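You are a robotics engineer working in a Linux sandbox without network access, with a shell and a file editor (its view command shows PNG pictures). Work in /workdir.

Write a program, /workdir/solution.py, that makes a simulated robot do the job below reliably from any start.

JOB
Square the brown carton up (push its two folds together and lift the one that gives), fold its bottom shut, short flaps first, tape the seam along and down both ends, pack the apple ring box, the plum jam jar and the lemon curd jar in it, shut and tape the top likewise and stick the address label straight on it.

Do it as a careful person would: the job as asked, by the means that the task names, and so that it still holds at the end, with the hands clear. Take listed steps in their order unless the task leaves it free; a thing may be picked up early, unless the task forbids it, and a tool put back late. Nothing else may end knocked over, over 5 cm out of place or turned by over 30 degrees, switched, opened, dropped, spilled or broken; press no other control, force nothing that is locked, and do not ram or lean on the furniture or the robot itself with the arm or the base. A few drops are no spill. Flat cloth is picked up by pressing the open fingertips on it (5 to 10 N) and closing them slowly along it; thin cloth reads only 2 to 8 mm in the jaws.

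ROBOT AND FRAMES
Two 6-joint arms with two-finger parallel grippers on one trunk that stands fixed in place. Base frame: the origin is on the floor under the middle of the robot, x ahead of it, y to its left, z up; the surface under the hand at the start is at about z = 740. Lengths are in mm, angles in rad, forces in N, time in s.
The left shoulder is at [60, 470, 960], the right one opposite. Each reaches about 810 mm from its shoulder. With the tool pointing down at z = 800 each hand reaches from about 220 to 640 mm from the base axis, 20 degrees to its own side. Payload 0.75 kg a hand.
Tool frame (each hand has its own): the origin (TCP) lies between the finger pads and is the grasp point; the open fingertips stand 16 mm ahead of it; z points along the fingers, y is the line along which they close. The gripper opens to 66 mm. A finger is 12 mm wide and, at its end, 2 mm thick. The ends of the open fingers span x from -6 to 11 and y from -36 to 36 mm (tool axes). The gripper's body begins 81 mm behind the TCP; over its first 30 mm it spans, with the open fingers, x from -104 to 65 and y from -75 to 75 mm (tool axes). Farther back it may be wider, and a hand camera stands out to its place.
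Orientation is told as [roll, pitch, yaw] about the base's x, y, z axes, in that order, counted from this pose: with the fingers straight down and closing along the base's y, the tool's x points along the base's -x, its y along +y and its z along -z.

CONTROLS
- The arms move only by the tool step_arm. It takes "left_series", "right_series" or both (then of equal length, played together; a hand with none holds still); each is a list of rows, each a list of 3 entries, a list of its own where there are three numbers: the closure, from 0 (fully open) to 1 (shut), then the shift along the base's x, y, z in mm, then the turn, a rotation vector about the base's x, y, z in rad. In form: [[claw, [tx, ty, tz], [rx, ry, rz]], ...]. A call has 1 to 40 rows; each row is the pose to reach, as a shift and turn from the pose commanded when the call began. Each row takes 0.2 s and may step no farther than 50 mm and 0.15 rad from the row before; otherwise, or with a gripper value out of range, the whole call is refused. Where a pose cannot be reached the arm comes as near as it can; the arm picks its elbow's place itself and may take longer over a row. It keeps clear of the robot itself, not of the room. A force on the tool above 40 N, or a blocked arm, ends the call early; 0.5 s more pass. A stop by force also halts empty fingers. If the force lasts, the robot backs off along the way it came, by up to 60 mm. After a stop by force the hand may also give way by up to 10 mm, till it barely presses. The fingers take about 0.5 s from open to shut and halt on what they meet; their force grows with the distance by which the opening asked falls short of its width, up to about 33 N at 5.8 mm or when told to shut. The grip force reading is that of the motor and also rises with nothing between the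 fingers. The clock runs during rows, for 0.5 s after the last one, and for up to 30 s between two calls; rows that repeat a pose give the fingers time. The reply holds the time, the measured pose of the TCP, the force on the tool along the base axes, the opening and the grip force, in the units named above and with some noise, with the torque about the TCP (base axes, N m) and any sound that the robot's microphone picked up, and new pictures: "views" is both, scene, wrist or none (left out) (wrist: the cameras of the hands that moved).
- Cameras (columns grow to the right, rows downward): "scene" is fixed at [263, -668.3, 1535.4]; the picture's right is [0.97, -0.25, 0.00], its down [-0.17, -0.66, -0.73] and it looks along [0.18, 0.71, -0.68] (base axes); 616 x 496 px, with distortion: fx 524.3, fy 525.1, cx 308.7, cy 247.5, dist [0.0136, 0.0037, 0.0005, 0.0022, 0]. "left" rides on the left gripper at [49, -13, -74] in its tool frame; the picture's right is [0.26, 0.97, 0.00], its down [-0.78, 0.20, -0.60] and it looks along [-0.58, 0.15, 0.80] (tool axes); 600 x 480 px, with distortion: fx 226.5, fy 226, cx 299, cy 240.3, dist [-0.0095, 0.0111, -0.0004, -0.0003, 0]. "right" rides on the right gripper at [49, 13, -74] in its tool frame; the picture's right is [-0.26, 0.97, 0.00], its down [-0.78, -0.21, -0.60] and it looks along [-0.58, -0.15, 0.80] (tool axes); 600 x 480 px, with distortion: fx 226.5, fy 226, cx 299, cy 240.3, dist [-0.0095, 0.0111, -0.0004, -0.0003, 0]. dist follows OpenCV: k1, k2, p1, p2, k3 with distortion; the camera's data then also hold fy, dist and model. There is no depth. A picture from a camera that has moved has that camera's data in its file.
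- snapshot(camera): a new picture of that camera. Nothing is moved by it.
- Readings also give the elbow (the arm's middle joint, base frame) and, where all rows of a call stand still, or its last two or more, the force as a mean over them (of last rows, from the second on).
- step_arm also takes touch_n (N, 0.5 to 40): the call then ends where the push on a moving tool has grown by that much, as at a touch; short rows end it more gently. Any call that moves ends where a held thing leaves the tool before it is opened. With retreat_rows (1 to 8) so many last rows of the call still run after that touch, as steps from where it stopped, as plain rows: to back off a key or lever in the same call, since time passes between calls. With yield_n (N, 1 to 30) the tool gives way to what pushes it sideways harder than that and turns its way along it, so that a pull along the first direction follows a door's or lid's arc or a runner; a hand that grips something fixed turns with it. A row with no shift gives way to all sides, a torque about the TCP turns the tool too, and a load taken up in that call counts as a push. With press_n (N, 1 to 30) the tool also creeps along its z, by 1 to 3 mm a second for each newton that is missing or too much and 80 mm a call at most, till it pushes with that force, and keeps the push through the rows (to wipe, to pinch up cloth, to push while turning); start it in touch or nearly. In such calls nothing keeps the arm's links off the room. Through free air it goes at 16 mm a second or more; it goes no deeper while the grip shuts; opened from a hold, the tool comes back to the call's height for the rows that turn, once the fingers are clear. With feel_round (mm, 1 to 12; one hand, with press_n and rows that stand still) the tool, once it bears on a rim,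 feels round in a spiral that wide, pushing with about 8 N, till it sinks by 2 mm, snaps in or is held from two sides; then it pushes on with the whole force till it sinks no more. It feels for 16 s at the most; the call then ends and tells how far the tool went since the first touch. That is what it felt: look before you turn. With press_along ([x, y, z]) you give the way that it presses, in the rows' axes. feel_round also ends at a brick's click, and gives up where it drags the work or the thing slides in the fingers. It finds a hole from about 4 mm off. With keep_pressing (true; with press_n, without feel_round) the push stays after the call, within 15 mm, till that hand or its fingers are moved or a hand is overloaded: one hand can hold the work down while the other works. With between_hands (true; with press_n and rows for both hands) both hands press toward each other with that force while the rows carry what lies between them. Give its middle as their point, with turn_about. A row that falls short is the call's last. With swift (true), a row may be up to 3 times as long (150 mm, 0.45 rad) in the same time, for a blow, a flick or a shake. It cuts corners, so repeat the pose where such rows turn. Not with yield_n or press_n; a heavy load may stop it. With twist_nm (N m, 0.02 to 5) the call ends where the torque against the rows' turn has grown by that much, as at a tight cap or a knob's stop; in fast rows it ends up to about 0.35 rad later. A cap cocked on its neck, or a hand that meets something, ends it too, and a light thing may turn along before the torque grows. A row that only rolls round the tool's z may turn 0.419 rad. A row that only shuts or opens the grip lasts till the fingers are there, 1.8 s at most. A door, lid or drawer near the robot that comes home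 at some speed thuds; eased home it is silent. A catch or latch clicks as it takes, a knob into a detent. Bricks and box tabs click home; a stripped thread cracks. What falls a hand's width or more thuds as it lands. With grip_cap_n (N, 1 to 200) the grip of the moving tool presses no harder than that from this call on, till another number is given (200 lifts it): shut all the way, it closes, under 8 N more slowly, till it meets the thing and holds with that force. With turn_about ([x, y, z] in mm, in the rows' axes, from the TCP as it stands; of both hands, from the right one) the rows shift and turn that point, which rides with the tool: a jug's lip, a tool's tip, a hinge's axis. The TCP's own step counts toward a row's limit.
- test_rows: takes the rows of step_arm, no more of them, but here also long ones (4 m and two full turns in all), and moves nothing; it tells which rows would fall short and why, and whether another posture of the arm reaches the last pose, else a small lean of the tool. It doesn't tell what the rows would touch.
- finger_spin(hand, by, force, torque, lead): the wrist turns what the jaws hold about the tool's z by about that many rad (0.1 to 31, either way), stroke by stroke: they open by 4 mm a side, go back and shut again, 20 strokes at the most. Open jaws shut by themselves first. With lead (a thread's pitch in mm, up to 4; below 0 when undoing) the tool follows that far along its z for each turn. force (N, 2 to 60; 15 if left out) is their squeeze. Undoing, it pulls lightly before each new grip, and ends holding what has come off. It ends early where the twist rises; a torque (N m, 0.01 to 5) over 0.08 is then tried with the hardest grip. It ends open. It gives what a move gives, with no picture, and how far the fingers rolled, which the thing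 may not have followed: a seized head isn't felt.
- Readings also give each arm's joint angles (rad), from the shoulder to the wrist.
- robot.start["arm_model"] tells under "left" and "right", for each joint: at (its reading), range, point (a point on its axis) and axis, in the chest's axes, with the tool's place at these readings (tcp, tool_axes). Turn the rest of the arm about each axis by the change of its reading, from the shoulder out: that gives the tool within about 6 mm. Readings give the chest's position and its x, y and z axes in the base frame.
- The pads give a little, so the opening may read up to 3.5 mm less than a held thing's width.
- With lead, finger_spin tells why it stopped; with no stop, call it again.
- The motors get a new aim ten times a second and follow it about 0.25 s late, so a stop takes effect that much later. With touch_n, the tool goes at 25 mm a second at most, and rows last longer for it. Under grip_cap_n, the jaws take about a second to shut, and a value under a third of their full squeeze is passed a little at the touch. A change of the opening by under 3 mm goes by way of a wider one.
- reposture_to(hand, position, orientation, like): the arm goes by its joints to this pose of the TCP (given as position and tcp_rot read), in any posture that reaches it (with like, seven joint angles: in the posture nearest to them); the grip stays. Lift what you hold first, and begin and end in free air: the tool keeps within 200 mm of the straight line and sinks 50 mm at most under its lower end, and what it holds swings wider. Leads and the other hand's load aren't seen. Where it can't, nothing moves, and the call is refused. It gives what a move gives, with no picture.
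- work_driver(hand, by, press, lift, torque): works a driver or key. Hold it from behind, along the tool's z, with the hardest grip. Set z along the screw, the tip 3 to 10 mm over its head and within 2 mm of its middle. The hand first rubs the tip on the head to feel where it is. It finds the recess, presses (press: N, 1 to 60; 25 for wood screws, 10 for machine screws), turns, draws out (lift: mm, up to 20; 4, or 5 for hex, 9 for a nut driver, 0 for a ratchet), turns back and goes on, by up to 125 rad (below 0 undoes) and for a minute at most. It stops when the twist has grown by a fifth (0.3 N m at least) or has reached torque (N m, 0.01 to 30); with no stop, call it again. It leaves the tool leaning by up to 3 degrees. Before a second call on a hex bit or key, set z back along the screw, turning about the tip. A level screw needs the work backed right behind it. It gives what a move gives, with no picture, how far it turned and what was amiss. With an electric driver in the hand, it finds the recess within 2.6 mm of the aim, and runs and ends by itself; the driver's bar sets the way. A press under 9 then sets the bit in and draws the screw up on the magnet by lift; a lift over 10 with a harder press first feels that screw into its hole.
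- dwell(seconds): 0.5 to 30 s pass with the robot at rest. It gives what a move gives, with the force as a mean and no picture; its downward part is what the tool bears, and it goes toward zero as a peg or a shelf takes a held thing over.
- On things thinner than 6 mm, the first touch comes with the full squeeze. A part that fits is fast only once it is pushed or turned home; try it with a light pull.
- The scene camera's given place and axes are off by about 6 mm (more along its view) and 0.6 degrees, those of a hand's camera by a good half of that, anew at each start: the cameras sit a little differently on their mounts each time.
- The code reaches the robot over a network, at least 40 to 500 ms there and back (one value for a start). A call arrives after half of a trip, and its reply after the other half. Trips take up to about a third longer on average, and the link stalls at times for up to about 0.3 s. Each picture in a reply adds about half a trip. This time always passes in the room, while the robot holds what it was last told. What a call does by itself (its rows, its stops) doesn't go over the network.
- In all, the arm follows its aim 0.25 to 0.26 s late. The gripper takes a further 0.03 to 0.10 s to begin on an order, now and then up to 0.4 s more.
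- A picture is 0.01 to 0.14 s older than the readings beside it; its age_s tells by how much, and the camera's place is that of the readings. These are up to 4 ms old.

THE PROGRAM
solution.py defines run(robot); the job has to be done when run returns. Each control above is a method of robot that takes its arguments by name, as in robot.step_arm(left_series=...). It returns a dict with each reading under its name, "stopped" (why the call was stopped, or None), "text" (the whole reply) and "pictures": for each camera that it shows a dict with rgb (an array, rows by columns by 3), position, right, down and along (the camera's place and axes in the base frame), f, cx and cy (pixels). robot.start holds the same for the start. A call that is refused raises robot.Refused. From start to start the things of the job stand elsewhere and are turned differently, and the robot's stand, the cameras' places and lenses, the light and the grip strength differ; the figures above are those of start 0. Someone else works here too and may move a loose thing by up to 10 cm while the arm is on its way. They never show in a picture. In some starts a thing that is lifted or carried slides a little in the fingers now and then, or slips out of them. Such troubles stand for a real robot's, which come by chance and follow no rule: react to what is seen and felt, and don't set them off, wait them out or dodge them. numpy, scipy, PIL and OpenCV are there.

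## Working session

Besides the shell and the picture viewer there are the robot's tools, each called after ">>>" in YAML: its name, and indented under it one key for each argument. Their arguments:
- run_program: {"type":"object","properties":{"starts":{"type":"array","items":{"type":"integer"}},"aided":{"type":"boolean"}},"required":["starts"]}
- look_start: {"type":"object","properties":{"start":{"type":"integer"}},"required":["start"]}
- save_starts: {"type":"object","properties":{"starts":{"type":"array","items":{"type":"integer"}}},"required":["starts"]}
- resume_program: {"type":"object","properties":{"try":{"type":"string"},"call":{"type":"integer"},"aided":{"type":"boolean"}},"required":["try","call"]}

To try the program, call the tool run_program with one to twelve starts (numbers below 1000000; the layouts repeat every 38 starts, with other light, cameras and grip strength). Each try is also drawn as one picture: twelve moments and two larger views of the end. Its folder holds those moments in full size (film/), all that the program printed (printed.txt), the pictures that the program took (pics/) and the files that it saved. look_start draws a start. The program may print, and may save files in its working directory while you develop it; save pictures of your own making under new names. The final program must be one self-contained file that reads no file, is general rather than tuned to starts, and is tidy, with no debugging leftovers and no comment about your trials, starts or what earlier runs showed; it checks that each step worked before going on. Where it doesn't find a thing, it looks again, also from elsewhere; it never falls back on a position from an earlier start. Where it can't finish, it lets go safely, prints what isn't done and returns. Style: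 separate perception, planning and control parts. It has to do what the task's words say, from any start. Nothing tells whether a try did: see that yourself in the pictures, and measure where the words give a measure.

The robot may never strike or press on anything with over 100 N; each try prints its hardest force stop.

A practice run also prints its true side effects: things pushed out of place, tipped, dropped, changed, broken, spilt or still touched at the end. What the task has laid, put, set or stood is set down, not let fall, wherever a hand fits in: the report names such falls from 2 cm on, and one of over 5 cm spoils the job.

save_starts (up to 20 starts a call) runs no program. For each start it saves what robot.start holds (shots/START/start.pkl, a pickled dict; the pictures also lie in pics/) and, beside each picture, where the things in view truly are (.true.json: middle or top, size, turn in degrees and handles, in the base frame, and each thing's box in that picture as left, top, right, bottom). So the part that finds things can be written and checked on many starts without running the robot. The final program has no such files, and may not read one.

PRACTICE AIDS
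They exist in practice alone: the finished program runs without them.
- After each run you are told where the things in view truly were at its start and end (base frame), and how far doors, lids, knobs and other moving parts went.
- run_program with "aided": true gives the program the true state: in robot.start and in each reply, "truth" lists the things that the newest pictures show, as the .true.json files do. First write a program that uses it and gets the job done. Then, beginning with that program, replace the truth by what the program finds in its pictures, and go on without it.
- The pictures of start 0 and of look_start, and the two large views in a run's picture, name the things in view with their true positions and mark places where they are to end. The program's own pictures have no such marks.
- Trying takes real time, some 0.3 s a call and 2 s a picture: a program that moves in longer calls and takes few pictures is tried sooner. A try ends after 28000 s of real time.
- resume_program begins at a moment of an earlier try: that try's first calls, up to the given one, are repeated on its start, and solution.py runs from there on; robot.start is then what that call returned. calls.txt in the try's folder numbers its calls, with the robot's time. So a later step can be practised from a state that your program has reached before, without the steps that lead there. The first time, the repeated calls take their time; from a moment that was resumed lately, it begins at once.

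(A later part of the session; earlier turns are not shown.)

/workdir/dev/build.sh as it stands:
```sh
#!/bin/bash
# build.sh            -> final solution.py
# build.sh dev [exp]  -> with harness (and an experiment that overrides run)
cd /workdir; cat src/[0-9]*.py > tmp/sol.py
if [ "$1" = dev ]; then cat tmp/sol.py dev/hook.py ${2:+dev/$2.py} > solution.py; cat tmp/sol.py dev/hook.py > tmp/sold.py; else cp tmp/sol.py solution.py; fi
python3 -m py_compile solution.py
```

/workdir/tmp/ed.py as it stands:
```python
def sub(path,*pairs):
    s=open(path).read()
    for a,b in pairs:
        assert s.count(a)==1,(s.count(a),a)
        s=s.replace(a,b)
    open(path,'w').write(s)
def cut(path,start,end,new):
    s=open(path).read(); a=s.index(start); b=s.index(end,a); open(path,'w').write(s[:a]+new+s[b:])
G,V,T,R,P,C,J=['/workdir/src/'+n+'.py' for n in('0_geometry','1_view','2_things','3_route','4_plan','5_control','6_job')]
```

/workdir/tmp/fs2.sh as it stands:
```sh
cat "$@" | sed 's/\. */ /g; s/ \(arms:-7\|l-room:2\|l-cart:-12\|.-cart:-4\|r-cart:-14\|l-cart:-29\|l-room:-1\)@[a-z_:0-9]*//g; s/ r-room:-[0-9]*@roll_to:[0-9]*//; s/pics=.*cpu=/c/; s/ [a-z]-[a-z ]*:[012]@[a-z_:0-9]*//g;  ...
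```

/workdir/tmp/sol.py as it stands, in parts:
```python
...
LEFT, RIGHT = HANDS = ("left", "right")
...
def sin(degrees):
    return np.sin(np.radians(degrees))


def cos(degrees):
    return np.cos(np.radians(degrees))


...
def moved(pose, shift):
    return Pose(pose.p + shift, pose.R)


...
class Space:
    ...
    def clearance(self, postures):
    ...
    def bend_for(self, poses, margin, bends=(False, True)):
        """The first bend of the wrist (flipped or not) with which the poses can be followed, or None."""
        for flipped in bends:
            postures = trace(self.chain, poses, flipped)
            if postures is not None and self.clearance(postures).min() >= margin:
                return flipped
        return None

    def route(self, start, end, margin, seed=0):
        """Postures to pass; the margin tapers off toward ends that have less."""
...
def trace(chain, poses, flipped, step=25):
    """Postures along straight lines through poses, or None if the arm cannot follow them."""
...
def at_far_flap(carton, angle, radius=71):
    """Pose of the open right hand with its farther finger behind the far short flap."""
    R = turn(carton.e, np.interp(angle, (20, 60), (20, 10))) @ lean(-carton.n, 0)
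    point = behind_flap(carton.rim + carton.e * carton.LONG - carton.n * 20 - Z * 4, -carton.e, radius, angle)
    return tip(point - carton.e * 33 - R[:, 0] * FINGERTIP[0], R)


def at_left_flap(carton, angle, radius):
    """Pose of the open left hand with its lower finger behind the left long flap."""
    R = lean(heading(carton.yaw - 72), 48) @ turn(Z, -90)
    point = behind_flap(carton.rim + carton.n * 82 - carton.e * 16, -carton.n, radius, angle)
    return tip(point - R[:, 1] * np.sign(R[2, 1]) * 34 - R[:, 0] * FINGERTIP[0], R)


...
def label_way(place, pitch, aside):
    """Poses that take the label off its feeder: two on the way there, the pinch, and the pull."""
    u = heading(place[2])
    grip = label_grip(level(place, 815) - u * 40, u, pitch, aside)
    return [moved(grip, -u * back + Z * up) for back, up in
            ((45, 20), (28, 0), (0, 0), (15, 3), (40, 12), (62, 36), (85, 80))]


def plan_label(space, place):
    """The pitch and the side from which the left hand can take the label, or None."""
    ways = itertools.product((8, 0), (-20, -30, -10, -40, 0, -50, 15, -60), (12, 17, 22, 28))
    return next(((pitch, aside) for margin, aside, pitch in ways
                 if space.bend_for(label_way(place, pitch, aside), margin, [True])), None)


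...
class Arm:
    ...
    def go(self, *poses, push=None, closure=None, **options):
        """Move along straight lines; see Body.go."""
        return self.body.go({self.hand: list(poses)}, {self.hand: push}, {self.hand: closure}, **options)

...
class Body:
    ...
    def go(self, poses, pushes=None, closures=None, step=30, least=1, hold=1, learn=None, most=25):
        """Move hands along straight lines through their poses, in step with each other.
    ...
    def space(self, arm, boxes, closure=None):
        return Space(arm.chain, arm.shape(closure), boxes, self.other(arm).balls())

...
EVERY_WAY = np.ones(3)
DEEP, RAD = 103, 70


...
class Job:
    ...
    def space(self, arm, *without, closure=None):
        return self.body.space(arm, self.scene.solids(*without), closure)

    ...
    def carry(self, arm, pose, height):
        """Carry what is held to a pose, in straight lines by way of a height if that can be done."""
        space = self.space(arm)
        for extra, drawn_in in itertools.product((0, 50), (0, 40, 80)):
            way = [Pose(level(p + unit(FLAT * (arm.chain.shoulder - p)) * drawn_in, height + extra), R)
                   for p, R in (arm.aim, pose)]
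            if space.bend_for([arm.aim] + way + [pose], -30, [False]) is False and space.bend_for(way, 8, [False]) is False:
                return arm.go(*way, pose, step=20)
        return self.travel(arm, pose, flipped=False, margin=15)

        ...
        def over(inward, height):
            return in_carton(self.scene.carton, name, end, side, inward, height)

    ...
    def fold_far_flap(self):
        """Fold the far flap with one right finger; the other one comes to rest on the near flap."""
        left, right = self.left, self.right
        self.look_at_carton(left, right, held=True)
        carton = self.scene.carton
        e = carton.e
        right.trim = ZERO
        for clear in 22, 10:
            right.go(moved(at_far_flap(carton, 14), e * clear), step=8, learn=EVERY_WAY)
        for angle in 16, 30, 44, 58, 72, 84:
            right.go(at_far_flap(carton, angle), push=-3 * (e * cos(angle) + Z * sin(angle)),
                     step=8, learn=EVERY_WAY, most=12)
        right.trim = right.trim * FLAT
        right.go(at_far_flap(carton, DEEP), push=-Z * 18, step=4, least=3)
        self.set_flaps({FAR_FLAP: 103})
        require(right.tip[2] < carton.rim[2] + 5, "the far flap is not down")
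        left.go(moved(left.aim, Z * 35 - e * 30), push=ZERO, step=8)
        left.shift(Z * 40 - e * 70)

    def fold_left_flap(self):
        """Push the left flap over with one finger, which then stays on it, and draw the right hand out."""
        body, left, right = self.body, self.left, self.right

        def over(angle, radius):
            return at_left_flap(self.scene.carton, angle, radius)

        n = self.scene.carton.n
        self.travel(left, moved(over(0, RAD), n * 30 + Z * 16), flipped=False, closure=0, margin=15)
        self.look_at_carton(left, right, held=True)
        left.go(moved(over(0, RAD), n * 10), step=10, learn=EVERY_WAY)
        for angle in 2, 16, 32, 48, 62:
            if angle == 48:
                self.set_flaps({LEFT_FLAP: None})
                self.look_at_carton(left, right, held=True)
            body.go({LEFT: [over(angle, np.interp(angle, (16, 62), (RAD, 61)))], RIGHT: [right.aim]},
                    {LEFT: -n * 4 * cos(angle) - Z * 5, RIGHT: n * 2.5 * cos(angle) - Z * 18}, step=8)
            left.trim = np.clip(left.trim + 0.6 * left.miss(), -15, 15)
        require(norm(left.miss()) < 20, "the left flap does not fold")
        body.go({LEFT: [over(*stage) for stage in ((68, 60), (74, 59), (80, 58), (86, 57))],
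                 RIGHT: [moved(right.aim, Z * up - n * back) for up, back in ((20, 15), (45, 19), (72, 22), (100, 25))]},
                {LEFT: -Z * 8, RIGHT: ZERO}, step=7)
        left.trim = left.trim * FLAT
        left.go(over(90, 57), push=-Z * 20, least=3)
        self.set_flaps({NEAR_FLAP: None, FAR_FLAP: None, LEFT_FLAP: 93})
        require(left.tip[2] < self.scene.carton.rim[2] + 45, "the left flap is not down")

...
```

>>> resume_program:
  try: "068_start40"
  call: 111
  aided: true

```text
start 40: the program ran to its end; ended at 437 s after 71 calls; force stops 0; side effects: pc carton back bottom is still touched; pc carton front bottom is still touched; picture: runs/069_start40/film.png
truly, at the start (base frame, mm): apple ring box middle [487.0, 88.0, 771.0], turned -7.0 degrees; brown carton inside top [426.0, -141.0, 825.0], turned -106.0 degrees; plum jam jar middle [327.0, 144.0, 775.0], turned 47.0 degrees; lemon curd jar middle [599.0, 82.0, 775.0], turned -172.0 degrees; address label middle [511.0, 201.0, 815.0], turned -94.0 degrees; brown carton left bottom flap middle [392.0, -105.0, 750.0], turned to 0.0 degrees (shut 90.0, open 0.0); brown carton front bottom flap middle [381.0, -128.0, 744.0], turned to 0.0 degrees (shut 90.0, open 0.0); brown carton back bottom flap middle [337.0, -282.0, 753.0], turned to 0.0 degrees (shut 90.0, open 0.0); brown carton left wall middle [474.0, -129.0, 750.0], turned to 2.0 degrees (shut 90.0, open 0.0); brown carton right bottom flap middle [334.0, -307.0, 747.0], turned to -0.0 degrees (shut 90.0, open 0.0); brown carton back wall middle [423.0, -306.0, 753.0], turned to 178.0 degrees (shut 90.0, open 0.0); brown carton right wall middle [416.0, -331.0, 747.0], turned to 2.0 degrees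 (shut 90.0, open 0.0); brown carton left top flap middle [555.0, -152.0, 750.0], turned to 0.0 degrees (shut 90.0, open 0.0); brown carton front top flap middle [552.0, -177.0, 744.0], turned to 0.0 degrees (shut 90.0, open 0.0); brown carton back top flap middle [508.0, -331.0, 753.0], turned to 0.0 degrees (shut 90.0, open 0.0); label feeder middle [537.0, 199.0, 777.0], turned -94.0 degrees
truly, at the end (base frame, mm): brown carton middle [385.0, -57.0, 871.0], turned 158.0 degrees; apple ring box middle [487.0, 88.0, 771.0], turned -7.0 degrees; brown carton inside top [355.0, -133.0, 913.0], turned 158.0 degrees; plum jam jar middle [327.0, 144.0, 775.0], turned 47.0 degrees; lemon curd jar middle [599.0, 82.0, 775.0], turned -172.0 degrees; address label middle [511.0, 201.0, 815.0], turned -94.0 degrees; brown carton right bottom flap middle [291.0, -109.0, 915.0], turned to 90.0 degrees (shut 90.0, open 0.0); brown carton front bottom flap middle [370.0, -95.0, 919.0], turned to 90.3 degrees (shut 90.0, open 0.0); brown carton back bottom flap middle [337.0, -170.0, 919.0], turned to 90.3 degrees (shut 90.0, open 0.0); brown carton right wall middle [254.0, -93.0, 871.0], turned to 88.8 degrees (shut 90.0, open 0.0); brown carton left bottom flap middle [415.0, -156.0, 915.0], turned to 90.0 degrees (shut 90.0, open 0.0); brown carton back wall middle [321.0, -208.0, 871.0], turned to 91.2 degrees (shut 90.0, open 0.0); brown carton left wall middle [452.0, -172.0, 871.0], turned to 88.8 degrees (shut 90.0, open 0.0); brown carton right top flap middle [254.0, -93.0, 786.0], turned to 0.4 degrees (shut 90.0, open 0.0); brown carton back top flap middle [323.0, -205.0, 782.0], turned to 4.5 degrees (shut 90.0, open 0.0); brown carton front top flap middle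 [386.0, -56.0, 782.0], turned to -1.8 degrees (shut 90.0, open 0.0)
truly, parts that move: brown carton left bottom flap turns from 90 (shut) to 0 (open) degrees: 0 at the start, 0 to 117.3 on the way, 90 at the end; brown carton front bottom flap turns from 90 (shut) to 0 (open) degrees: 0 at the start, -0.7 to 90.3 on the way, 90.3 at the end; brown carton back bottom flap turns from 90 (shut) to 0 (open) degrees: 0 at the start, -2.7 to 90.3 on the way, 90.3 at the end; brown carton left wall turns from 90 (shut) to 0 (open) degrees: 2 at the start, 2 to 135 on the way, 88.8 at the end; brown carton right bottom flap turns from 90 (shut) to 0 (open) degrees: -0 at the start, -0 to 137.9 on the way, 90 at the end; brown carton back wall turns from 90 (shut) to 0 (open) degrees: 178 at the start, 45 to 178 on the way, 91.2 at the end; brown carton right wall turns from 90 (shut) to 0 (open) degrees: 2 at the start, 2 to 135 on the way, 88.8 at the end; brown carton left top flap turns from 90 (shut) to 0 (open) degrees: 0 at the start, 0 to 0 on the way, 0 at the end
stop at 5 #182
```

```bash
cd /workdir; cat tmp/L; W=170 tmp/L 069_start40 'fold_far_flap' | head -50; echo; W=170 tmp/L 068_start40 'fold_far_flap' | head -30
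```

```text
#!/bin/bash
# L run from-pattern : compact log
f=$(ls -d /workdir/runs/$1*/log.txt | head -1)
awk -v p="$2" 'p==""||$0~p{on=1} on' $f | sed -e ':a;N;$!ba;s/\n  *T / T/g' | sed -e 's/^  */ /; s/(np.float64([0-9.]*)//; s/(0, 0, 0, 0)/O/g; s/(90, 90, 90, 90)/S/g; s/ lw=\(8[7-9]\|9[0-3]\)\b//' | cut -c1-${W:-220}
 > fold_far_flap #132 t=340
 carton #135 24 [378 -120 -18 -5] moved [-13 7 -1] err [ 7.4 -1.8  0.6] share 0.49 n 150 (1, (103, None, 0, 0), O) lb=13 rb=113
 carton #135 45 [379 -121 -18 -5] moved [-13 7 -1] err [ 8.  -2.1  0.5] share 0.52 n 149 (1, (103, None, 0, 0), O) lb=13 rb=113
 #136 fold_far_f:2153 l[348 -123 902] m[-12 -8 12] F[-0 -1 13] g0 r[450 -168 983] m[0 0 1] F[6 3 1] g64
 #137 fold_far_f:2153 l[348 -123 901] m[-12 -8 12] F[0 -1 13] g0 r[439 -165 984] m[-0 1 -0] F[6 4 1] g64
 #138 fold_far_f:2155 l[347 -123 901] m[-11 -7 13] F[-1 0 14] g0 r[422 -157 983] m[5 -4 0] F[6 3 1] g64
 #139 fold_far_f:2155 l[347 -123 900] m[-11 -7 13] F[-0 -1 14] g0 r[412 -156 979] m[-1 1 -2] F[5 1 1] g64
 #140 fold_far_f:2155 l[347 -123 900] m[-11 -8 14] F[-1 -1 12] g0 r[402 -153 969] m[-4 2 -2] F[1 -1 4] g65
 #141 fold_far_f:2155 l[347 -123 900] m[-11 -8 14] F[-0 0 13] g0 r[390 -150 954] m[-4 3 1] F[3 -1 4] g65
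 #142 fold_far_f:2155 l[346 -123 899] m[-11 -8 14] F[-1 0 12] g0 r[382 -147 939] m[-3 2 1] F[3 -0 5] g65
 #143 fold_far_f:2155 l[346 -123 899] m[-11 -8 15] F[0 -0 13] g0 r[374 -143 925] m[1 -0 1] F[2 0 4] g65
 #144 fold_far_f:2158 l[346 -122 895] m[-10 -9 19] F[-1 1 11] g0 r[375 -146 895] m[0 3 7] F[4 -1 9] g64
 #145 fold_far_f:2161 l[321 -114 936] m[-14 -7 12] F[1 -5 -6] g0 r[370 -144 891] m[5 1 11] F[2 -2 9] g64
 #146 fold_far_f:2162 l[252 -96 988] m[-11 -4 1] F[2 -6 -2] g0 r[370 -144 891] m[5 1 11] F[2 -0 5] g64
 < fold_far_flap  [360 -114 871 -20 90] lb=115 rb=100
 > fold_left_flap #146 t=362
 carton #150 24 [371 -117 -21 -3] moved [-8 4 -2] err [11.  -2.  -0.2] share 0.61 n 184 (1, (103, 103, 0, 0), O) lb=116 rb=101
 #151 fold_left_:2174 l[393 3 965] m[0 -1 -1] F[-4 3 2] g66 r[369 -144 889] m[6 1 12] F[1 0 4] g64
 #152 fold_left_:2179 l[383 -14 959] m[6 4 4] F[-4 6 1] g66 r[369 -144 889] m[6 1 13] F[1 -1 5] g64
 #153 fold_left_:2179 l[384 -25 960] m[-0 -1 2] F[-4 8 2] g66 r[370 -146 889] m[5 2 13] F[1 -4 4] g64
 #154 fold_left_:2179 l[381 -40 954] m[-3 -1 -2] F[-2 9 2] g66 r[370 -147 888] m[5 4 14] F[2 -2 4] g64
 carton #157 24 [370 -123 -23 -3] moved [-1 -6 -2] err [ 9.2 -0.8 -1.6] share 0.45 n 159 (1, (103, 103, None, 0), O) fb=23 lb=117 rb=102 bt=4
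 carton #157 45 [370 -122 -23 -2] moved [-1 -6 -2] err [ 8.8 -0.5 -1.6] share 0.44 n 156 (1, (103, 103, None, 0), O) fb=23 lb=117 rb=102 bt=4
 #158 fold_left_:2179 l[376 -59 943] m[-1 -1 -5] F[-4 10 6] g66 r[370 -148 887] m[5 4 15] F[2 -3 4] g64
 #159 fold_left_:2179 l[378 -64 930] m[-7 -2 -5] F[1 4 8] g66 r[371 -149 887] m[4 5 15] F[-1 -6 1] g64
 #160 fold_left_:2183 l[373 -71 903] m[-3 1 -1] F[2 0 10] g66 r[363 -163 1001] m[5 -4 1] F[0 1 -3] g66
 #161 fold_left_:2187 l[373 -69 895] m[-4 -2 2] F[-0 3 16] g66 r[363 -163 1002] m[5 -4 0] F[0 1 -4] g66
 < fold_left_flap  [353 -134 871 -22 90] fb=90 lb=90 rb=90 bt=5 ft=-3
 > fold_right_flap #161 t=393
 carton #165 24 [358 -131 -22 -1] moved [-12 -9 1] err [ 5.3  2.1 -0.3] share 0.49 n 134 (1, (None, None, 93, 0), O) fb=90 lb=90 rb=90 bt=5 ft=-3
 carton #165 45 [358 -131 -22 -1] moved [-12 -9 1] err [ 5.3  2.1 -0.3] share 0.51 n 139 (1, (None, None, 93, 0), O) fb=90 lb=90 rb=90 bt=5 ft=-3
 #166 fold_right:2202 l[373 -69 895] m[-3 -2 2] F[-1 3 14] g66 r[315 -232 981] m[2 -2 3] F[-3 -2 -1] g40
 #167 fold_right:2202 l[373 -69 895] m[-3 -2 2] F[1 2 14] g66 r[324 -215 982] m[0 -0 1] F[-3 -3 -1] g40
 #168 fold_right:2202 l[374 -68 895] m[-4 -3 2] F[-0 6 16] g66 r[333 -200 978] m[-1 3 0] F[-5 -7 1] g40
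 #169 fold_right:2202 l[374 -68 895] m[-4 -3 3] F[-1 7 16] g66 r[339 -185 971] m[-2 0 -3] F[-4 -8 2] g40
 #170 fold_right:2202 l[374 -68 895] m[-4 -3 2] F[-0 4 16] g66 r[343 -172 960] m[-2 -2 -5] F[0 -3 8] g40
 #171 fold_right:2204 l[373 -68 895] m[-4 -3 2] F[1 1 14] g66 r[344 -167 938] m[0 -0 1] F[2 0 8] g40
 #172 fold_right:2204 l[374 -68 895] m[-4 -3 3] F[0 5 16] g66 r[345 -165 927] m[1 1 -2] F[-1 -3 15] g40
 < fold_right_flap  [354 -132 871 -22 90] bb=90 fb=90 lb=90 rb=90 bt=5 ft=-2
 > hand_over #172 t=418
 carton #175 24 [358 -132 -22 -1] moved [-0 -0 0] err [ 4.8  0.7 -0.3] share 0.59 n 158 (1, S, O) bb=90 fb=90 lb=90 rb=90 bt=5 ft=-2
 #176 hand_over:2216 l[379 -48 971] m[0 0 1] F[1 -0 -2] g66 r[345 -164 927] m[1 -0 -2] F[-1 -2 13] g40
 #177 hand_over:2218 l[345 -80 1011] m[-0 0 1] F[4 -6 0] g66 r[345 -164 927] m[1 -1 -2] F[0 -1 13] g40
 #178 hand_over:2220 l[339 -93 978] m[-1 -2 4] F[-2 6 0] g66 r[345 -164 927] m[0 -1 -2] F[-0 -1 13] g40
 #179 hand_over:2220 l[334 -110 956] m[-1 -0 -1] F[-2 6 2] g66 r[345 -163 927] m[0 -1 -2] F[0 -0 13] g40
 #180 hand_over:2220 l[332 -121 936] m[-4 -0 -4] F[-2 6 3] g66 r[345 -164 927] m[0 -1 -2] F[-1 -1 13] g40
 #181 hand_over:2222 l[327 -123 926] m[1 2 -4] F[2 -3 21] g66 r[345 -164 927] m[0 -1 -2] F[1 -0 13] g40
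 #182 hand_over:2223 l[326 -124 926] m[2 2 -3] F[2 -1 22] g66 r[328 -201 1001] m[2 -0 4] F[-1 2 -3] g40
 < hand_over  [353 -132 871 -22 90] bb=90 fb=90 lb=90 rb=90 bt=4 ft=-2
< fold_shut  [353 -132 871 -22 90] bb=90 fb=90 lb=90 rb=90 bt=4 ft=-2

 > fold_far_flap #132 t=344
 carton #135 24 [381 -122 -18 -5] moved [-11 4 -0] err [ 6.5 -2.   0.9] share 0.55 n 158 (1, (103, None, 0, 0), O) lb=14 rb=109
 #136 fold_far_f:2073 l[348 -123 905] m[-12 -7 9] F[0 -2 14] g0 r[452 -169 983] m[1 0 0] F[5 4 1] g66
 #137 fold_far_f:2073 l[348 -123 904] m[-12 -7 9] F[0 -0 14] g0 r[442 -167 983] m[-1 1 0] F[5 3 1] g66
 #138 fold_far_f:2075 l[348 -123 904] m[-12 -7 9] F[-2 -0 17] g0 r[425 -158 982] m[4 -4 1] F[7 4 0] g66
 #139 fold_far_f:2075 l[348 -123 904] m[-12 -7 9] F[0 -0 15] g0 r[415 -159 978] m[-0 2 -1] F[4 2 1] g66
 #140 fold_far_f:2075 l[348 -123 904] m[-12 -7 9] F[-0 -0 16] g0 r[404 -155 970] m[-4 2 -2] F[2 1 5] g66
 #141 fold_far_f:2075 l[348 -123 904] m[-12 -7 10] F[-1 -0 17] g0 r[391 -150 954] m[-2 1 1] F[3 -1 4] g66
 #142 fold_far_f:2075 l[348 -123 904] m[-12 -7 10] F[-2 0 15] g0 r[383 -148 940] m[-2 2 -0] F[3 -2 4] g66
 #143 fold_far_f:2075 l[348 -123 904] m[-12 -7 10] F[0 0 16] g0 r[378 -146 925] m[-1 1 1] F[2 -0 5] g66
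 #144 fold_far_f:2078 l[348 -123 903] m[-12 -7 11] F[-1 -1 14] g0 r[376 -148 904] m[1 3 7] F[4 -0 9] g65
 #145 fold_far_f:2081 l[321 -116 945] m[-14 -6 4] F[1 -7 -3] g0 r[371 -146 900] m[6 1 11] F[2 -0 6] g66
 #146 fold_far_f:2082 l[252 -96 988] m[-11 -4 1] F[1 -8 -0] g0 r[371 -146 900] m[6 1 12] F[0 -1 6] g66
 < fold_far_flap  [368 -120 871 -22 90] lb=106 rb=103 ft=2
 > fold_left_flap #146 t=365
 carton #150 24 [377 -124 -22 -3] moved [-4 -1 -4] err [ 9.4 -3.2 -0.4] share 0.54 n 157 (1, (103, 103, 0, 0), O) lb=107 rb=104 ft=2
 #151 fold_left_:2094 l[402 -5 961] m[-0 -1 -2] F[-4 2 -0] g64 r[371 -146 899] m[6 1 13] F[-0 0 5] g66
 #152 fold_left_:2099 l[392 -21 955] m[6 4 4] F[-3 6 2] g64 r[370 -146 898] m[7 1 13] F[-1 -2 4] g66
 #153 fold_left_:2099 l[390 -33 955] m[2 1 2] F[-3 7 1] g64 r[370 -146 898] m[7 1 14] F[-2 -1 4] g66
 #154 fold_left_:2099 l[390 -46 950] m[-3 -2 -1] F[-3 9 2] g64 r[370 -146 898] m[7 1 14] F[-0 -2 3] g66
 carton #157 24 [369 -138 -19 -3] moved [-8 -14 3] err [ 5.9  2.  -0.7] share 0.50 n 162 (1, (103, 103, None, 0), O) fb=11 lb=106 rb=105 bt=7
 carton #157 45 [369 -138 -20 -2] moved [-8 -15 3] err [ 5.8  1.7 -0.9] share 0.49 n 160 (1, (103, 103, None, 0), O) fb=11 lb=106 rb=105 bt=7
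 #158 fold_left_:2099 l[384 -66 941] m[-14 -7 -4] F[0 8 6] g64 r[370 -147 898] m[6 2 14] F[-1 -4 5] g66
 #159 fold_left_:2099 l[389 -69 927] m[-21 -13 -1] F[2 9 7] g64 r[371 -148 898] m[5 3 14] F[-2 -3 6] g66
FAIL the left flap does not fold fold_shut:2036/fold_left_flap:2102/require:1595
```

```bash
cd /workdir; printf 'STOP=4\nDEEP,RAD=112,71\n' > dev/x3.py; dev/build.sh dev x3; cat tmp/s1.txt | wc -l; for s in 45 46 57 62 66 69; do echo "-- $s"; W=120 tmp/L 068_start$s 'fold_far_flap' | grep -E '< fold_(far|left)_flap' ; done
```

```text
26
-- 45
 < fold_far_flap  [374 -122 870 -20 89] lb=104 rb=103
 < fold_left_flap  [372 -137 870 -18 89] fb=90 lb=90 rb=90 bt=5 ft=-6
 < fold_far_flap  [430 -56 792 -31 89] bb=90 fb=90 lb=90 rb=90 lt=100 rt=100
 < fold_left_flap  [426 -60 791 -29 89] bb=90 fb=90 lb=90 rb=90 ft=88 lt=90 rt=90
-- 46
 < fold_far_flap  [378 -122 871 -21 90] lb=103 rb=103 ft=2
 < fold_left_flap  [374 -142 871 -22 90] fb=90 lb=90 rb=90 bt=4 ft=-4
-- 57
 < fold_far_flap  [376 -120 871 -19 90] lb=104 rb=103
 < fold_left_flap  [373 -144 871 -19 90] fb=90 lb=90 rb=90 bt=4 ft=-4
 < fold_far_flap  [436 -54 792 -31 90] bb=90 fb=90 lb=90 rb=90 lt=101 rt=101
 < fold_left_flap  [430 -60 792 -29 90] bb=90 fb=90 lb=90 rb=90 ft=90 lt=90 rt=90
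-- 62
 < fold_far_flap  [374 -116 871 -19 90] lb=108 rb=100
 < fold_left_flap  [370 -132 871 -20 90] fb=90 lb=90 rb=90 bt=5 ft=-4
 < fold_far_flap  [438 -56 792 -31 90] bb=90 fb=90 lb=90 rb=90 lt=100 rt=101
 < fold_left_flap  [434 -61 792 -30 90] bb=90 fb=90 lb=90 rb=90 ft=90 lt=90 rt=90
-- 66
 < fold_far_flap  [374 -130 871 -20 90] lb=103 rb=102
 < fold_left_flap  [368 -154 871 -19 90] fb=90 lb=90 rb=90 bt=4 ft=-3
 < fold_far_flap  [430 -62 792 -31 90] bb=90 fb=90 lb=90 rb=90 lt=101 rt=101
 < fold_left_flap  [426 -66 792 -30 90] bb=90 fb=90 lb=90 rb=90 ft=90 lt=90 rt=90
-- 69
 < fold_far_flap  [365 -124 871 -20 90] lb=104 rb=103 bt=2
 < fold_left_flap  [362 -146 871 -20 90] fb=85 lb=90 rb=89 bt=3 ft=-3
 < fold_far_flap  [428 -56 792 -30 90] bb=90 fb=90 lb=90 rb=90 lt=101 rt=100
 < fold_left_flap  [424 -63 792 -29 90] bb=90 fb=90 lb=90 rb=90 ft=90 lt=90 rt=90
```

>>> resume_program:
  try: "068_start40"
  call: 111
  aided: true

```text
start 40: the program ran to its end; ended at 389 s after 51 calls; force stops 0; side effects: pc carton left bottom is still touched; pc carton front bottom is still touched; pc carton back bottom is still touched; pc carton right bottom is still touched; picture: runs/070_start40/film.png
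truly, at the start (base frame, mm): apple ring box middle [487.0, 88.0, 771.0], turned -7.0 degrees; brown carton inside top [426.0, -141.0, 825.0], turned -106.0 degrees; plum jam jar middle [327.0, 144.0, 775.0], turned 47.0 degrees; lemon curd jar middle [599.0, 82.0, 775.0], turned -172.0 degrees; address label middle [511.0, 201.0, 815.0], turned -94.0 degrees; brown carton left bottom flap middle [392.0, -105.0, 750.0], turned to 0.0 degrees (shut 90.0, open 0.0); brown carton front bottom flap middle [381.0, -128.0, 744.0], turned to 0.0 degrees (shut 90.0, open 0.0); brown carton back bottom flap middle [337.0, -282.0, 753.0], turned to 0.0 degrees (shut 90.0, open 0.0); brown carton left wall middle [474.0, -129.0, 750.0], turned to 2.0 degrees (shut 90.0, open 0.0); brown carton right bottom flap middle [334.0, -307.0, 747.0], turned to -0.0 degrees (shut 90.0, open 0.0); brown carton back wall middle [423.0, -306.0, 753.0], turned to 178.0 degrees (shut 90.0, open 0.0); brown carton right wall middle [416.0, -331.0, 747.0], turned to 2.0 degrees (shut 90.0, open 0.0); brown carton left top flap middle [555.0, -152.0, 750.0], turned to 0.0 degrees (shut 90.0, open 0.0); brown carton front top flap middle [552.0, -177.0, 744.0], turned to 0.0 degrees (shut 90.0, open 0.0); brown carton back top flap middle [508.0, -331.0, 753.0], turned to 0.0 degrees (shut 90.0, open 0.0); label feeder middle [537.0, 199.0, 777.0], turned -94.0 degrees
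truly, at the end (base frame, mm): brown carton middle [388.0, -54.0, 871.0], turned 159.0 degrees; apple ring box middle [487.0, 88.0, 771.0], turned -7.0 degrees; brown carton inside top [359.0, -131.0, 913.0], turned 159.0 degrees; plum jam jar middle [327.0, 144.0, 775.0], turned 47.0 degrees; lemon curd jar middle [599.0, 82.0, 775.0], turned -172.0 degrees; address label middle [511.0, 201.0, 815.0], turned -94.0 degrees; brown carton front bottom flap middle [380.0, -77.0, 952.0], turned to 35.7 degrees (shut 90.0, open 0.0); brown carton left bottom flap middle [426.0, -156.0, 892.0], turned to 125.0 degrees (shut 90.0, open 0.0); brown carton back wall middle [327.0, -206.0, 870.0], turned to 91.0 degrees (shut 90.0, open 0.0); brown carton right bottom flap middle [294.0, -106.0, 904.0], turned to 106.0 degrees (shut 90.0, open 0.0); brown carton back bottom flap middle [326.0, -208.0, 959.0], turned to -1.6 degrees (shut 90.0, open 0.0); brown carton left wall middle [457.0, -169.0, 871.0], turned to 89.0 degrees (shut 90.0, open 0.0); brown carton right wall middle [258.0, -92.0, 871.0], turned to 89.0 degrees (shut 90.0, open 0.0); brown carton back top flap middle [329.0, -201.0, 782.0], turned to 7.7 degrees (shut 90.0, open 0.0); brown carton left top flap middle [457.0, -169.0, 786.0], turned to 0.0 degrees (shut 90.0, open 0.0); brown carton front top flap middle [388.0, -54.0, 782.0], turned to 0.4 degrees (shut 90.0, open 0.0)
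truly, parts that move: brown carton left bottom flap turns from 90 (shut) to 0 (open) degrees: 0 at the start, 0 to 125 on the way, 125 at the end; brown carton front bottom flap turns from 90 (shut) to 0 (open) degrees: 0 at the start, -0.5 to 35.7 on the way, 35.7 at the end; brown carton back bottom flap turns from 90 (shut) to 0 (open) degrees: 0 at the start, -3.9 to 0 on the way, -1.6 at the end; brown carton left wall turns from 90 (shut) to 0 (open) degrees: 2 at the start, 2 to 91.5 on the way, 89 at the end; brown carton right bottom flap turns from 90 (shut) to 0 (open) degrees: -0 at the start, -0 to 142.7 on the way, 106 at the end; brown carton back wall turns from 90 (shut) to 0 (open) degrees: 178 at the start, 88.5 to 178 on the way, 91 at the end; brown carton right wall turns from 90 (shut) to 0 (open) degrees: 2 at the start, 2 to 91.5 on the way, 89 at the end; brown carton left top flap turns from 90 (shut) to 0 (open) degrees: 0 at the start, 0 to 0 on the way, 0 at the end
FAIL 4 #159 the left flap does not fold fold_shut:2116/fold_left_flap:2182/require:1620
```

```bash
cd /workdir; W=150 tmp/L 070_start40 'fold_far_flap' | sed -n 11,32p
```

```text
 #143 fold_far_f:2155 l[343 -122 899] m[-7 -8 15] F[-1 0 13] g0 r[370 -142 926] m[1 0 -0] F[2 -1 5] g65
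 #144 fold_far_f:2158 l[343 -119 892] m[-8 -11 21] F[-3 2 12] g0 r[375 -141 897] m[-2 -2 -6] F[1 -2 21] g66
 #145 fold_far_f:2161 l[320 -113 933] m[-13 -9 15] F[2 -6 -6] g0 r[371 -142 887] m[2 -0 5] F[2 -0 16] g66
 #146 fold_far_f:2162 l[248 -97 988] m[-8 -4 0] F[1 -7 -1] g0 r[371 -142 886] m[2 -0 5] F[1 1 15] g66
 < fold_far_flap  [358 -114 871 -20 90] bb=-3 lb=119 rb=101
 > fold_left_flap #146 t=362
 carton #150 24 [369 -118 -20 -3] moved [-5 1 -3] err [10.2 -3.  -0.5] share 0.60 n 185 (1, (103, 103, 0, 0), O) bb=-4 lb=120 rb=102
 #151 fold_left_:2174 l[390 1 966] m[-0 -1 -2] F[-3 3 -0] g64 r[371 -143 885] m[3 0 6] F[1 -0 13] g66
 #152 fold_left_:2179 l[380 -15 960] m[7 4 4] F[-3 6 1] g64 r[370 -142 885] m[3 -0 6] F[2 -1 13] g66
 #153 fold_left_:2179 l[378 -27 961] m[3 0 1] F[-4 7 1] g64 r[369 -144 881] m[4 2 11] F[-1 -3 6] g66
 #154 fold_left_:2179 l[380 -40 955] m[-6 -3 -2] F[-3 9 4] g64 r[370 -146 879] m[4 3 12] F[1 -5 6] g65
 carton #157 24 [366 -120 -18 -3] moved [-3 -3 2] err [8.9 6.2 3.6] share 0.45 n 156 (1, (103, 103, None, 0), O) fb=18 lb=124 rb=106 bt=6
 carton #157 45 [366 -120 -18 -3] moved [-3 -3 2] err [8.8 6.2 3.6] share 0.45 n 155 (1, (103, 103, None, 0), O) fb=18 lb=124 rb=106 bt=6
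 #158 fold_left_:2179 l[374 -54 945] m[-9 -3 -6] F[1 5 9] g64 r[370 -146 879] m[4 4 12] F[1 -3 7] g65
 #159 fold_left_:2179 l[376 -60 943] m[-13 -4 -18] F[-1 12 16] g64 r[370 -150 878] m[3 8 14] F[-4 -9 5] g66
FAIL the left flap does not fold fold_shut:2116/fold_left_flap:2182/require:1620
```

```bash
cd /workdir/tmp; cat > e.py <<'E'
from ed import *
sub(J,("DEEP, RAD = 103, 70\n",""),
("right.go(at_far_flap(carton, DEEP), push","right.go(at_far_flap(carton, 100), push"),
("moved(over(0, RAD), n * 30 + Z * 16)","moved(over(0, 73), n * 30 + Z * 9)"),
("left.go(moved(over(0, RAD), n * 10), step=10, learn=EVERY_WAY)\n        for angle in 2, 16, 32, 48, 62:",
 "left.go(moved(over(0, 73), n * 10), step=10, learn=EVERY_WAY)\n        for angle, radius, bearing in (2, 73, 18), (16, 73, 18), (32, 72, 18), (48, 67, 14), (62, 61, 14):"),
("""            body.go({LEFT: [over(angle, np.interp(angle, (16, 62), (RAD, 61)))], RIGHT: [right.aim]},
                    {LEFT: -n * 4 * cos(angle) - Z * 5, RIGHT: n * 2.5 * cos(angle) - Z * 18}, step=8)""",
"""            body.go({LEFT: [over(angle, radius)], RIGHT: [right.aim]},
                    {LEFT: -n * 4 * cos(angle) - Z * (1.5 + 4 * sin(angle)),
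                     RIGHT: n * 2.5 * cos(angle) - Z * bearing}, step=8)"""))
sub(P,("with its lower finger behind the left long flap","with its upper finger behind the left long flap"))
E
python3 e.py; cd ..; echo 'STOP=4' > dev/x3.py; dev/build.sh dev x3; W=200 sh tmp/fs2.sh tmp/s1.txt | sed 's/ r-plat:-4@travel//; s/ \(flat\|appl\|lemo\|plum\)\[.*//'
```

```text
12 ok t=1111 c20 l-plum :-6@clamp l-apple:-2@clamp
13 ok t=1135 c21 l-apple:-2@leave_walls
14 ok t=1170 c21 l-leaf:-24@transfer
15 ok t=1112 c20 l-lemon:-1@clamp l-plum :-15@clamp
16 ok t=1163 c22 l-plum :-1@clamp
17 FAIL pack the goods: the left hand cannot get to [299 136 905] @pack_goods/move/transfer/bring/carry t=601 c22
18 ok t=1130 c20
19 ok t=1106 c20
20 ok t=1142 c25
21 ok t=1135 c22
22 ok t=1122 c22
23 FAIL pack the goods: the left hand cannot get to [462 95 905] @pack_goods/move/transfer/bring/carry t=641 c15 l-apple:-2@leave_walls
24 ok t=1258 c34
25 ok t=1164 c23
26 ok t=1213 c26
27 ok t=1118 c27
28 ok t=1209 c29 l-addre:-6@fold_left_flap
29 ok t=1129 c23
30 ok t=1115 c20 l-plum :-1@clamp l-apple:-3@clamp l-addre:-21@transfer
31 ok t=1098 c22 r-leaf:-5@put_gun_back l-addre:-1@transfer
32 ok t=1096 c21 l-plum :-10@leave_walls
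33 ok t=1113 c20 l-plum :-1@clamp l-apple:-7@clamp
34 ok t=1127 c21
35 ok t=1127 c24 l-lemon:-2@leave_walls
36 ok t=1127 c29
37 ok t=1136 c32
```

>>> resume_program:
  try: "068_start40"
  call: 111
  aided: true

```text
start 40: the program ran to its end; ended at 430 s after 71 calls; force stops 0; side effects: pc carton back bottom is still touched; pc carton front bottom is still touched; picture: runs/071_start40/film.png
truly, at the start (base frame, mm): apple ring box middle [487.0, 88.0, 771.0], turned -7.0 degrees; brown carton inside top [426.0, -141.0, 825.0], turned -106.0 degrees; plum jam jar middle [327.0, 144.0, 775.0], turned 47.0 degrees; lemon curd jar middle [599.0, 82.0, 775.0], turned -172.0 degrees; address label middle [511.0, 201.0, 815.0], turned -94.0 degrees; brown carton left bottom flap middle [392.0, -105.0, 750.0], turned to 0.0 degrees (shut 90.0, open 0.0); brown carton front bottom flap middle [381.0, -128.0, 744.0], turned to 0.0 degrees (shut 90.0, open 0.0); brown carton back bottom flap middle [337.0, -282.0, 753.0], turned to 0.0 degrees (shut 90.0, open 0.0); brown carton left wall middle [474.0, -129.0, 750.0], turned to 2.0 degrees (shut 90.0, open 0.0); brown carton right bottom flap middle [334.0, -307.0, 747.0], turned to -0.0 degrees (shut 90.0, open 0.0); brown carton back wall middle [423.0, -306.0, 753.0], turned to 178.0 degrees (shut 90.0, open 0.0); brown carton right wall middle [416.0, -331.0, 747.0], turned to 2.0 degrees (shut 90.0, open 0.0); brown carton left top flap middle [555.0, -152.0, 750.0], turned to 0.0 degrees (shut 90.0, open 0.0); brown carton front top flap middle [552.0, -177.0, 744.0], turned to 0.0 degrees (shut 90.0, open 0.0); brown carton back top flap middle [508.0, -331.0, 753.0], turned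 to 0.0 degrees (shut 90.0, open 0.0); label feeder middle [537.0, 199.0, 777.0], turned -94.0 degrees
truly, at the end (base frame, mm): brown carton middle [392.0, -59.0, 871.0], turned 158.0 degrees; apple ring box middle [487.0, 88.0, 771.0], turned -7.0 degrees; brown carton inside top [362.0, -135.0, 913.0], turned 158.0 degrees; plum jam jar middle [327.0, 144.0, 775.0], turned 47.0 degrees; lemon curd jar middle [599.0, 82.0, 775.0], turned -172.0 degrees; address label middle [511.0, 201.0, 815.0], turned -94.0 degrees; brown carton right bottom flap middle [297.0, -110.0, 915.0], turned to 90.0 degrees (shut 90.0, open 0.0); brown carton back bottom flap middle [341.0, -170.0, 919.0], turned to 90.3 degrees (shut 90.0, open 0.0); brown carton front bottom flap middle [377.0, -96.0, 919.0], turned to 90.3 degrees (shut 90.0, open 0.0); brown carton right wall middle [260.0, -94.0, 871.0], turned to 87.6 degrees (shut 90.0, open 0.0); brown carton left bottom flap middle [421.0, -156.0, 915.0], turned to 90.0 degrees (shut 90.0, open 0.0); brown carton back wall middle [326.0, -208.0, 871.0], turned to 92.4 degrees (shut 90.0, open 0.0); brown carton left wall middle [459.0, -173.0, 871.0], turned to 87.6 degrees (shut 90.0, open 0.0); brown carton right top flap middle [260.0, -94.0, 786.0], turned to 0.4 degrees (shut 90.0, open 0.0); brown carton front top flap middle [392.0, -59.0, 782.0], turned to 0.6 degrees (shut 90.0, open 0.0); brown carton back top flap middle [327.0, -207.0, 782.0], turned to 1.7 degrees (shut 90.0, open 0.0)
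truly, parts that move: brown carton left bottom flap turns from 90 (shut) to 0 (open) degrees: 0 at the start, 0 to 113.7 on the way, 90 at the end; brown carton front bottom flap turns from 90 (shut) to 0 (open) degrees: 0 at the start, -0.9 to 90.3 on the way, 90.3 at the end; brown carton back bottom flap turns from 90 (shut) to 0 (open) degrees: 0 at the start, -2.9 to 90.3 on the way, 90.3 at the end; brown carton left wall turns from 90 (shut) to 0 (open) degrees: 2 at the start, 2 to 90.3 on the way, 87.6 at the end; brown carton right bottom flap turns from 90 (shut) to 0 (open) degrees: -0 at the start, -0 to 123.9 on the way, 90 at the end; brown carton back wall turns from 90 (shut) to 0 (open) degrees: 178 at the start, 89.7 to 178 on the way, 92.4 at the end; brown carton right wall turns from 90 (shut) to 0 (open) degrees: 2 at the start, 2 to 90.3 on the way, 87.6 at the end; brown carton left top flap turns from 90 (shut) to 0 (open) degrees: 0 at the start, 0 to 0 on the way, 0 at the end
stop at 5 #182
```

```bash
cd /workdir; W=150 tmp/L 071_start40 'fold_far_flap' | sed -n 12,30p
```

```text
 #145 fold_far_f:2160 l[322 -115 942] m[-15 -6 6] F[0 -6 -4] g0 r[372 -146 895] m[5 -0 11] F[0 -0 5] g64
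 #146 fold_far_f:2161 l[252 -96 989] m[-11 -3 0] F[0 -6 -1] g0 r[372 -146 894] m[5 -0 11] F[1 1 5] g64
 < fold_far_flap  [366 -119 871 -20 90] lb=111 rb=103
 > fold_left_flap #146 t=361
 carton #150 24 [373 -120 -19 -3] moved [-9 4 -1] err [ 6.  -0.9  1.2] share 0.52 n 161 (1, (103, 103, 0, 0), O) lb=112 rb=104
 #151 fold_left_:2173 l[392 0 967] m[-1 -1 -0] F[-2 1 2] g66 r[372 -147 893] m[6 0 13] F[1 -0 5] g64
 #152 fold_left_:2178 l[380 -19 966] m[7 6 1] F[-4 6 1] g66 r[371 -146 892] m[6 0 13] F[2 -2 5] g64
 #153 fold_left_:2178 l[381 -30 965] m[1 -0 -1] F[-4 8 1] g66 r[373 -148 892] m[5 2 14] F[2 -4 4] g64
 #154 fold_left_:2178 l[376 -47 957] m[-1 -1 -1] F[-3 8 3] g66 r[373 -148 892] m[5 2 14] F[1 -3 4] g64
 carton #157 24 [374 -123 -21 -2] moved [1 -3 -2] err [ 6.6  0.3 -0.7] share 0.54 n 194 (1, (103, 103, None, 0), O) fb=28 lb=113 rb=104 bt=3
 #158 fold_left_:2178 l[376 -63 948] m[-0 1 -7] F[-5 9 8] g66 r[374 -151 891] m[3 5 15] F[2 -4 1] g65
 #159 fold_left_:2178 l[376 -67 928] m[-3 1 -2] F[1 1 9] g66 r[375 -151 891] m[3 5 14] F[3 -1 2] g66
 #160 fold_left_:2183 l[374 -70 901] m[-2 -1 0] F[1 -1 9] g66 r[365 -166 1005] m[5 -4 0] F[0 0 -4] g66
 #161 fold_left_:2187 l[375 -67 895] m[-3 -4 2] F[-0 -0 8] g66 r[365 -166 1006] m[4 -4 -1] F[1 0 -4] g66
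 < fold_left_flap  [360 -133 871 -22 90] fb=90 lb=90 rb=90 bt=7
 > fold_right_flap #161 t=389
 carton #165 24 [365 -133 -22 -2] moved [-9 -11 -1] err [ 5.7 -0.5 -0.2] share 0.68 n 195 (1, (None, None, 93, 0), O) fb=90 lb=90 rb=90 bt=7
 #166 fold_right:2202 l[375 -67 895] m[-3 -4 2] F[1 -0 8] g66 r[322 -233 982] m[1 -2 3] F[-3 -2 -1] g40
 #167 fold_right:2202 l[375 -67 895] m[-3 -4 2] F[1 -1 9] g66 r[331 -216 983] m[0 -0 0] F[-3 -2 -1] g40
```

```bash
cd /workdir; cat src/3_route.py; grep -E '^(14|17|23|30) ' tmp/s1.txt | cut -c1-700; V=2 python3 dev/sim.py 17 2>&1 | tail -8 | cut -c1-250
```

```text
# =============================================================================
# Planning: routes
# =============================================================================

REACH = vec(500, 450, 350, 200, 200, 110)    # mm of hand travel for a rad of each joint
STRAIGHT_WRIST = 0.22                        # nearer to a straight wrist, poses are shunned
PLATFORM = slab(-300, 195, -600, 600, 835)


class Space:
    """Clearance of one arm's postures from boxes and from the other arm."""

    def __init__(self, chain, hand_balls, boxes, other=None):
        self.chain, self.hand_balls, self.boxes, self.other = chain, hand_balls, boxes, other

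    def among(self, boxes):
        """The same arm among other boxes, with the other arm out of the way."""
        return Space(self.chain, self.hand_balls, boxes)

    def clearance(self, postures):
        middles, radii = self.chain.balls(postures, self.hand_balls)
        foot = box(level(self.chain.shoulder, 900), (170, 170, 210))
        clear = np.minimum((distances(middles[:, 7:], foot) - radii[7:]).min(axis=1),
                           (2.8 - np.atleast_2d(postures)[:, 2]) * 200)
        for thing in [PLATFORM] + self.boxes:
            clear = np.minimum(clear, (distances(middles, thing) - radii).min(axis=1))
        if self.other is not None:
            apart = np.linalg.norm(middles[:, :, None] - self.other[0], axis=3)
            clear = np.minimum(clear, (apart - radii[:, None] - self.other[1] - 10).min(axis=(1, 2)))
        return clear

    def bend_for(self, poses, margin, bends=(False, True)):
        """The first bend of the wrist (flipped or not) with which the poses can be followed, or None."""
        for flipped in bends:
            postures = trace(self.chain, poses, flipped)
            if postures is not None and self.clearance(postures).min() >= margin:
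                return flipped
        return None

    def route(self, start, end, margin, seed=0):
        """Postures to pass; the margin tapers off toward ends that have less."""
        at_ends = np.minimum(self.clearance(np.array([start, end])) - 1, margin)

        def free(a, b):
            line = np.linspace(a, b, 2 + int(length([a, b]) / 12))
            needed = [c + 0.12 * np.linalg.norm((line - q) * REACH, axis=1)
                      for c, q in zip(at_ends, (start, end))]
            return (self.clearance(line) >= np.minimum(margin, np.minimum(*needed))).all()

        if free(start, end):
            return [end]
        random = np.random.default_rng(seed)
        for spread in (50, 100, 160, 240, 300):
            shares = random.choice([0, 0, 0.25, 0.5, 0.75, 1, 1], (160, 1))
            vias = start + (end - start) * shares + random.normal(size=(160, 6)) * spread / REACH
            vias = [q for q, c in zip(vias, self.clearance(vias))
                    if c > margin and self.chain.room(q) > 0.15 and abs(q[4]) > STRAIGHT_WRIST
                    and (q[4] * start[4] > 0 or q[4] * end[4] > 0)]
            ways = [[start, a, b, end] for a, b in itertools.product(
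                [q for q in vias if free(start, q)], [q for q in vias if free(q, end)])]
            for way in sorted(ways, key=length)[:120]:
                if np.count_nonzero(np.diff(np.sign([q[4] for q in way]))) < 2 and free(*way[1:3]):
                    return way[2:] if way[1] is way[2] else way[1:]
        raise Unreachable("no free route")


def length(postures):
    return sum(norm((a - b) * REACH) for a, b in zip(postures, postures[1:]))


def trace(chain, poses, flipped, step=25):
    """Postures along straight lines through poses, or None if the arm cannot follow them."""
    line = poses[:1]
    for a, b in zip(poses, poses[1:]):
        count = 1 + int(max(norm(b.p - a.p), 150 * norm(spin_of(b.R @ a.R.T))) / step)
        line += [between(a, b, (i + 1) / count) for i in range(count)]
    postures = []
    for pose in line:
        q = chain.solve(pose, flipped)
        if (chain.room(q) < 0.05 or abs(q[4]) < STRAIGHT_WRIST
                or (postures and np.abs(q - postures[-1]).max() > 1)):
            return None
        postures.append(q)
    return np.array(postures)
14 ok t=1170 pics=147 jumps=10 cpu=21 r-plat:-4@travel:1651 r-cart:-14@clamp:2022 l-cart:-29@clamp:2022 l-room:-1@hand_over:2222 l-leaf:-24@transfer:1812 l-plat:0@take_label:2413 plum[385. 110.  40.]>[590. 210.   0.]l0 flat[ 316. -179.  -86.]>[360. -94. -86.] lemo[293. 236.  -9.]>[310.  54.   0.]l0 appl[557. 119.  -4.]>[310.  54. -30.]l0 plum[590. 210.   0.]>[310.  54.   0.]l0
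17 FAIL pack the goods: the left hand cannot get to [299. 136. 905.] @pack_goods:1875/move:1852/transfer:1813/bring:1845/carry:1839 t=601 pics=68 jumps=8 cpu=22 r-plat:-4@travel:1651 r-cart:-14@clamp:2022 l-cart:-29@clamp:2022 l-room:0@clamp:2022 appl[443.  53.   8.]>[295. 150. -90.]l0 plum[303. -45.  -4.]>[375. 210.   0.]l0 flat[ 498. -248.  -79.]>[ 400. -154.  -79.]
23 FAIL pack the goods: the left hand cannot get to [462.  95. 905.] @pack_goods:1875/move:1852/transfer:1813/bring:1845/carry:1839 t=641 pics=79 jumps=8 cpu=15 l-room:0@clamp:2022 r-cart:-14@clamp:2022 l-cart:-29@clamp:2022 l-apple:-2@leave_walls:2079 appl[599. -63.  -8.]>[467. 126. -90.]r3 flat[ 522. -297.  -90.]>[ 440. -214.  -90.] lemo[399. 158. -88.]>[387.  54.   0.]l0
30 ok t=1115 pics=136 jumps=10 cpu=20 l-plum :-1@clamp:2022 r-plat:-4@travel:1651 r-cart:-14@clamp:2022 l-cart:-29@clamp:2022 l-room:-1@hand_over:2222 l-apple:-3@clamp:2022 l-addre:-21@transfer:1812 flat[ 416. -257. -100.]>[ 380. -202.  -90.]-45 lemo[418. 152. -73.]>[303.  54.   0.]l0 appl[494.  55.  11.]>[303.  66. -90.]l0
pack_goods:1863/look_round:1746/rest:1662/travel:1650 {} [102. -15. 123. -54.  71.  23.]
move:1851/transfer:1796/reach_for:1780/rest:1662/travel:1650 {} [102. -17. 126. -48.  85.  22.]
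oods:1874/move:1851/transfer:1796/reach_for:1781/travel:1650 {} [ 59.  29.  89. -12.  82. 153.]
pack_goods:1874/move:1851/transfer:1796/reach_for:1787 {} [ 59.  33.  91. -12.  77. 155.]
pack_goods:1874/move:1851/transfer:1805 {} [ 59.  37.  92. -12.  73. 155.]
pack_goods:1874/move:1851/transfer:1806 {} [ 59.  37.  92. -12.  73. 155.]
pack_goods:1874/move:1851/transfer:1811 {} [ 59.  33.  91. -12.  77. 155.]
17 FAIL pack the goods: the left hand cannot get to [299. 136. 905.] @pack_goods:1874/move:1851/transfer:1812/bring:1844/carry:1838 t=602 pics=68 jumps=8 cpu=24 r-plat:-4@travel:1650 r-cart:-14@clamp:2021 l-cart:-29@clamp:2021 l-room:0@clamp:2021
```

```bash
cd /workdir/tmp; cat > e.py <<'E'
from ed import *
sub(J,("""            if space.bend_for([arm.aim] + way + [pose], -30, [False]) is False and space.bend_for(way, 8, [False]) is False:
                return arm.go(*way, pose, step=20)
""","""            if space.allows([arm.aim, *way, pose], -30) and space.allows(way, 8):
                with suppress(Unreachable):
                    return arm.go(*way, pose, step=20)
"""))
cut(R,"    def bend_for(","    def route(",'''    def allows(self, poses, margin, flipped=False):
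        """Whether the arm can follow straight lines through poses with that much to spare."""
        postures = trace(self.chain, poses, flipped)
        return postures is not None and self.clearance(postures).min() >= margin

''')
sub(P,("space.bend_for(label_way(place, pitch, aside), margin, [True])","space.allows(label_way(place, pitch, aside), margin, True)"))
E
python3 e.py; cd ..; grep -n "bend_for" src/*; echo 'STOP=5' > dev/x3.py; dev/build.sh dev x3; (N=1 python3 dev/sim.py 17 23 | W=300 sh tmp/fs2.sh); grep '^==' data/068/46/log.txt data/068/45/log.txt
```

```text
17 ok t=1201 c28 r-plat:-4@travel appl[443 53 8]>[295 150 -90]l0 plum[303 -45 -4]>[375 210 0]l0 flat[498 -248 -79]>[400 -154 -79] appl[295 150 -90]>[315 66 -90]l0 lemo[423 138 17]>[315 54 0]l0 plum[375 210 0]>[315 54 0]l0
23 ok t=1177 c21 l-apple:-2@leave_walls l-addre:-8@transfer appl[599 -63 -8]>[467 126 -90]r3 flat[522 -297 -90]>[440 -214 -90] lemo[399 158 -88]>[387 54 0]l0 appl[467 126 -90]>[387 66 -90]l9 plum[540 155 -87]>[387 54 0]l0
data/068/46/log.txt:== 0 find the things #0 t=0 real=0
data/068/46/log.txt:== 1 make room for the carton #39 t=108 real=252
data/068/46/log.txt:== 2 square the carton up #77 t=230 real=379
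data/068/46/log.txt:== 3 stand the carton bottom up #102 t=287 real=449
data/068/46/log.txt:== 4 fold the bottom shut #127 t=339 real=509
data/068/46/log.txt:== 5 tape the bottom #198 t=469 real=677
data/068/45/log.txt:== 0 find the things #0 t=0 real=0
data/068/45/log.txt:== 1 make room for the carton #41 t=113 real=229
data/068/45/log.txt:== 2 square the carton up #77 t=209 real=361
data/068/45/log.txt:== 3 stand the carton bottom up #103 t=265 real=433
data/068/45/log.txt:== 4 fold the bottom shut #128 t=311 real=490
data/068/45/log.txt:== 5 tape the bottom #199 t=433 real=666
data/068/45/log.txt:== 6 lay the carton down #286 t=596 real=986
data/068/45/log.txt:== 7 stand the carton upright #311 t=645 real=1061
data/068/45/log.txt:== 8 pack the goods #329 t=681 real=1122
data/068/45/log.txt:== 9 fold the top shut #448 t=911 real=1474
data/068/45/log.txt:== 10 tape the top #536 t=1068 real=1755
data/068/45/log.txt:== 11 stick the label on #624 t=1228 real=2080
```

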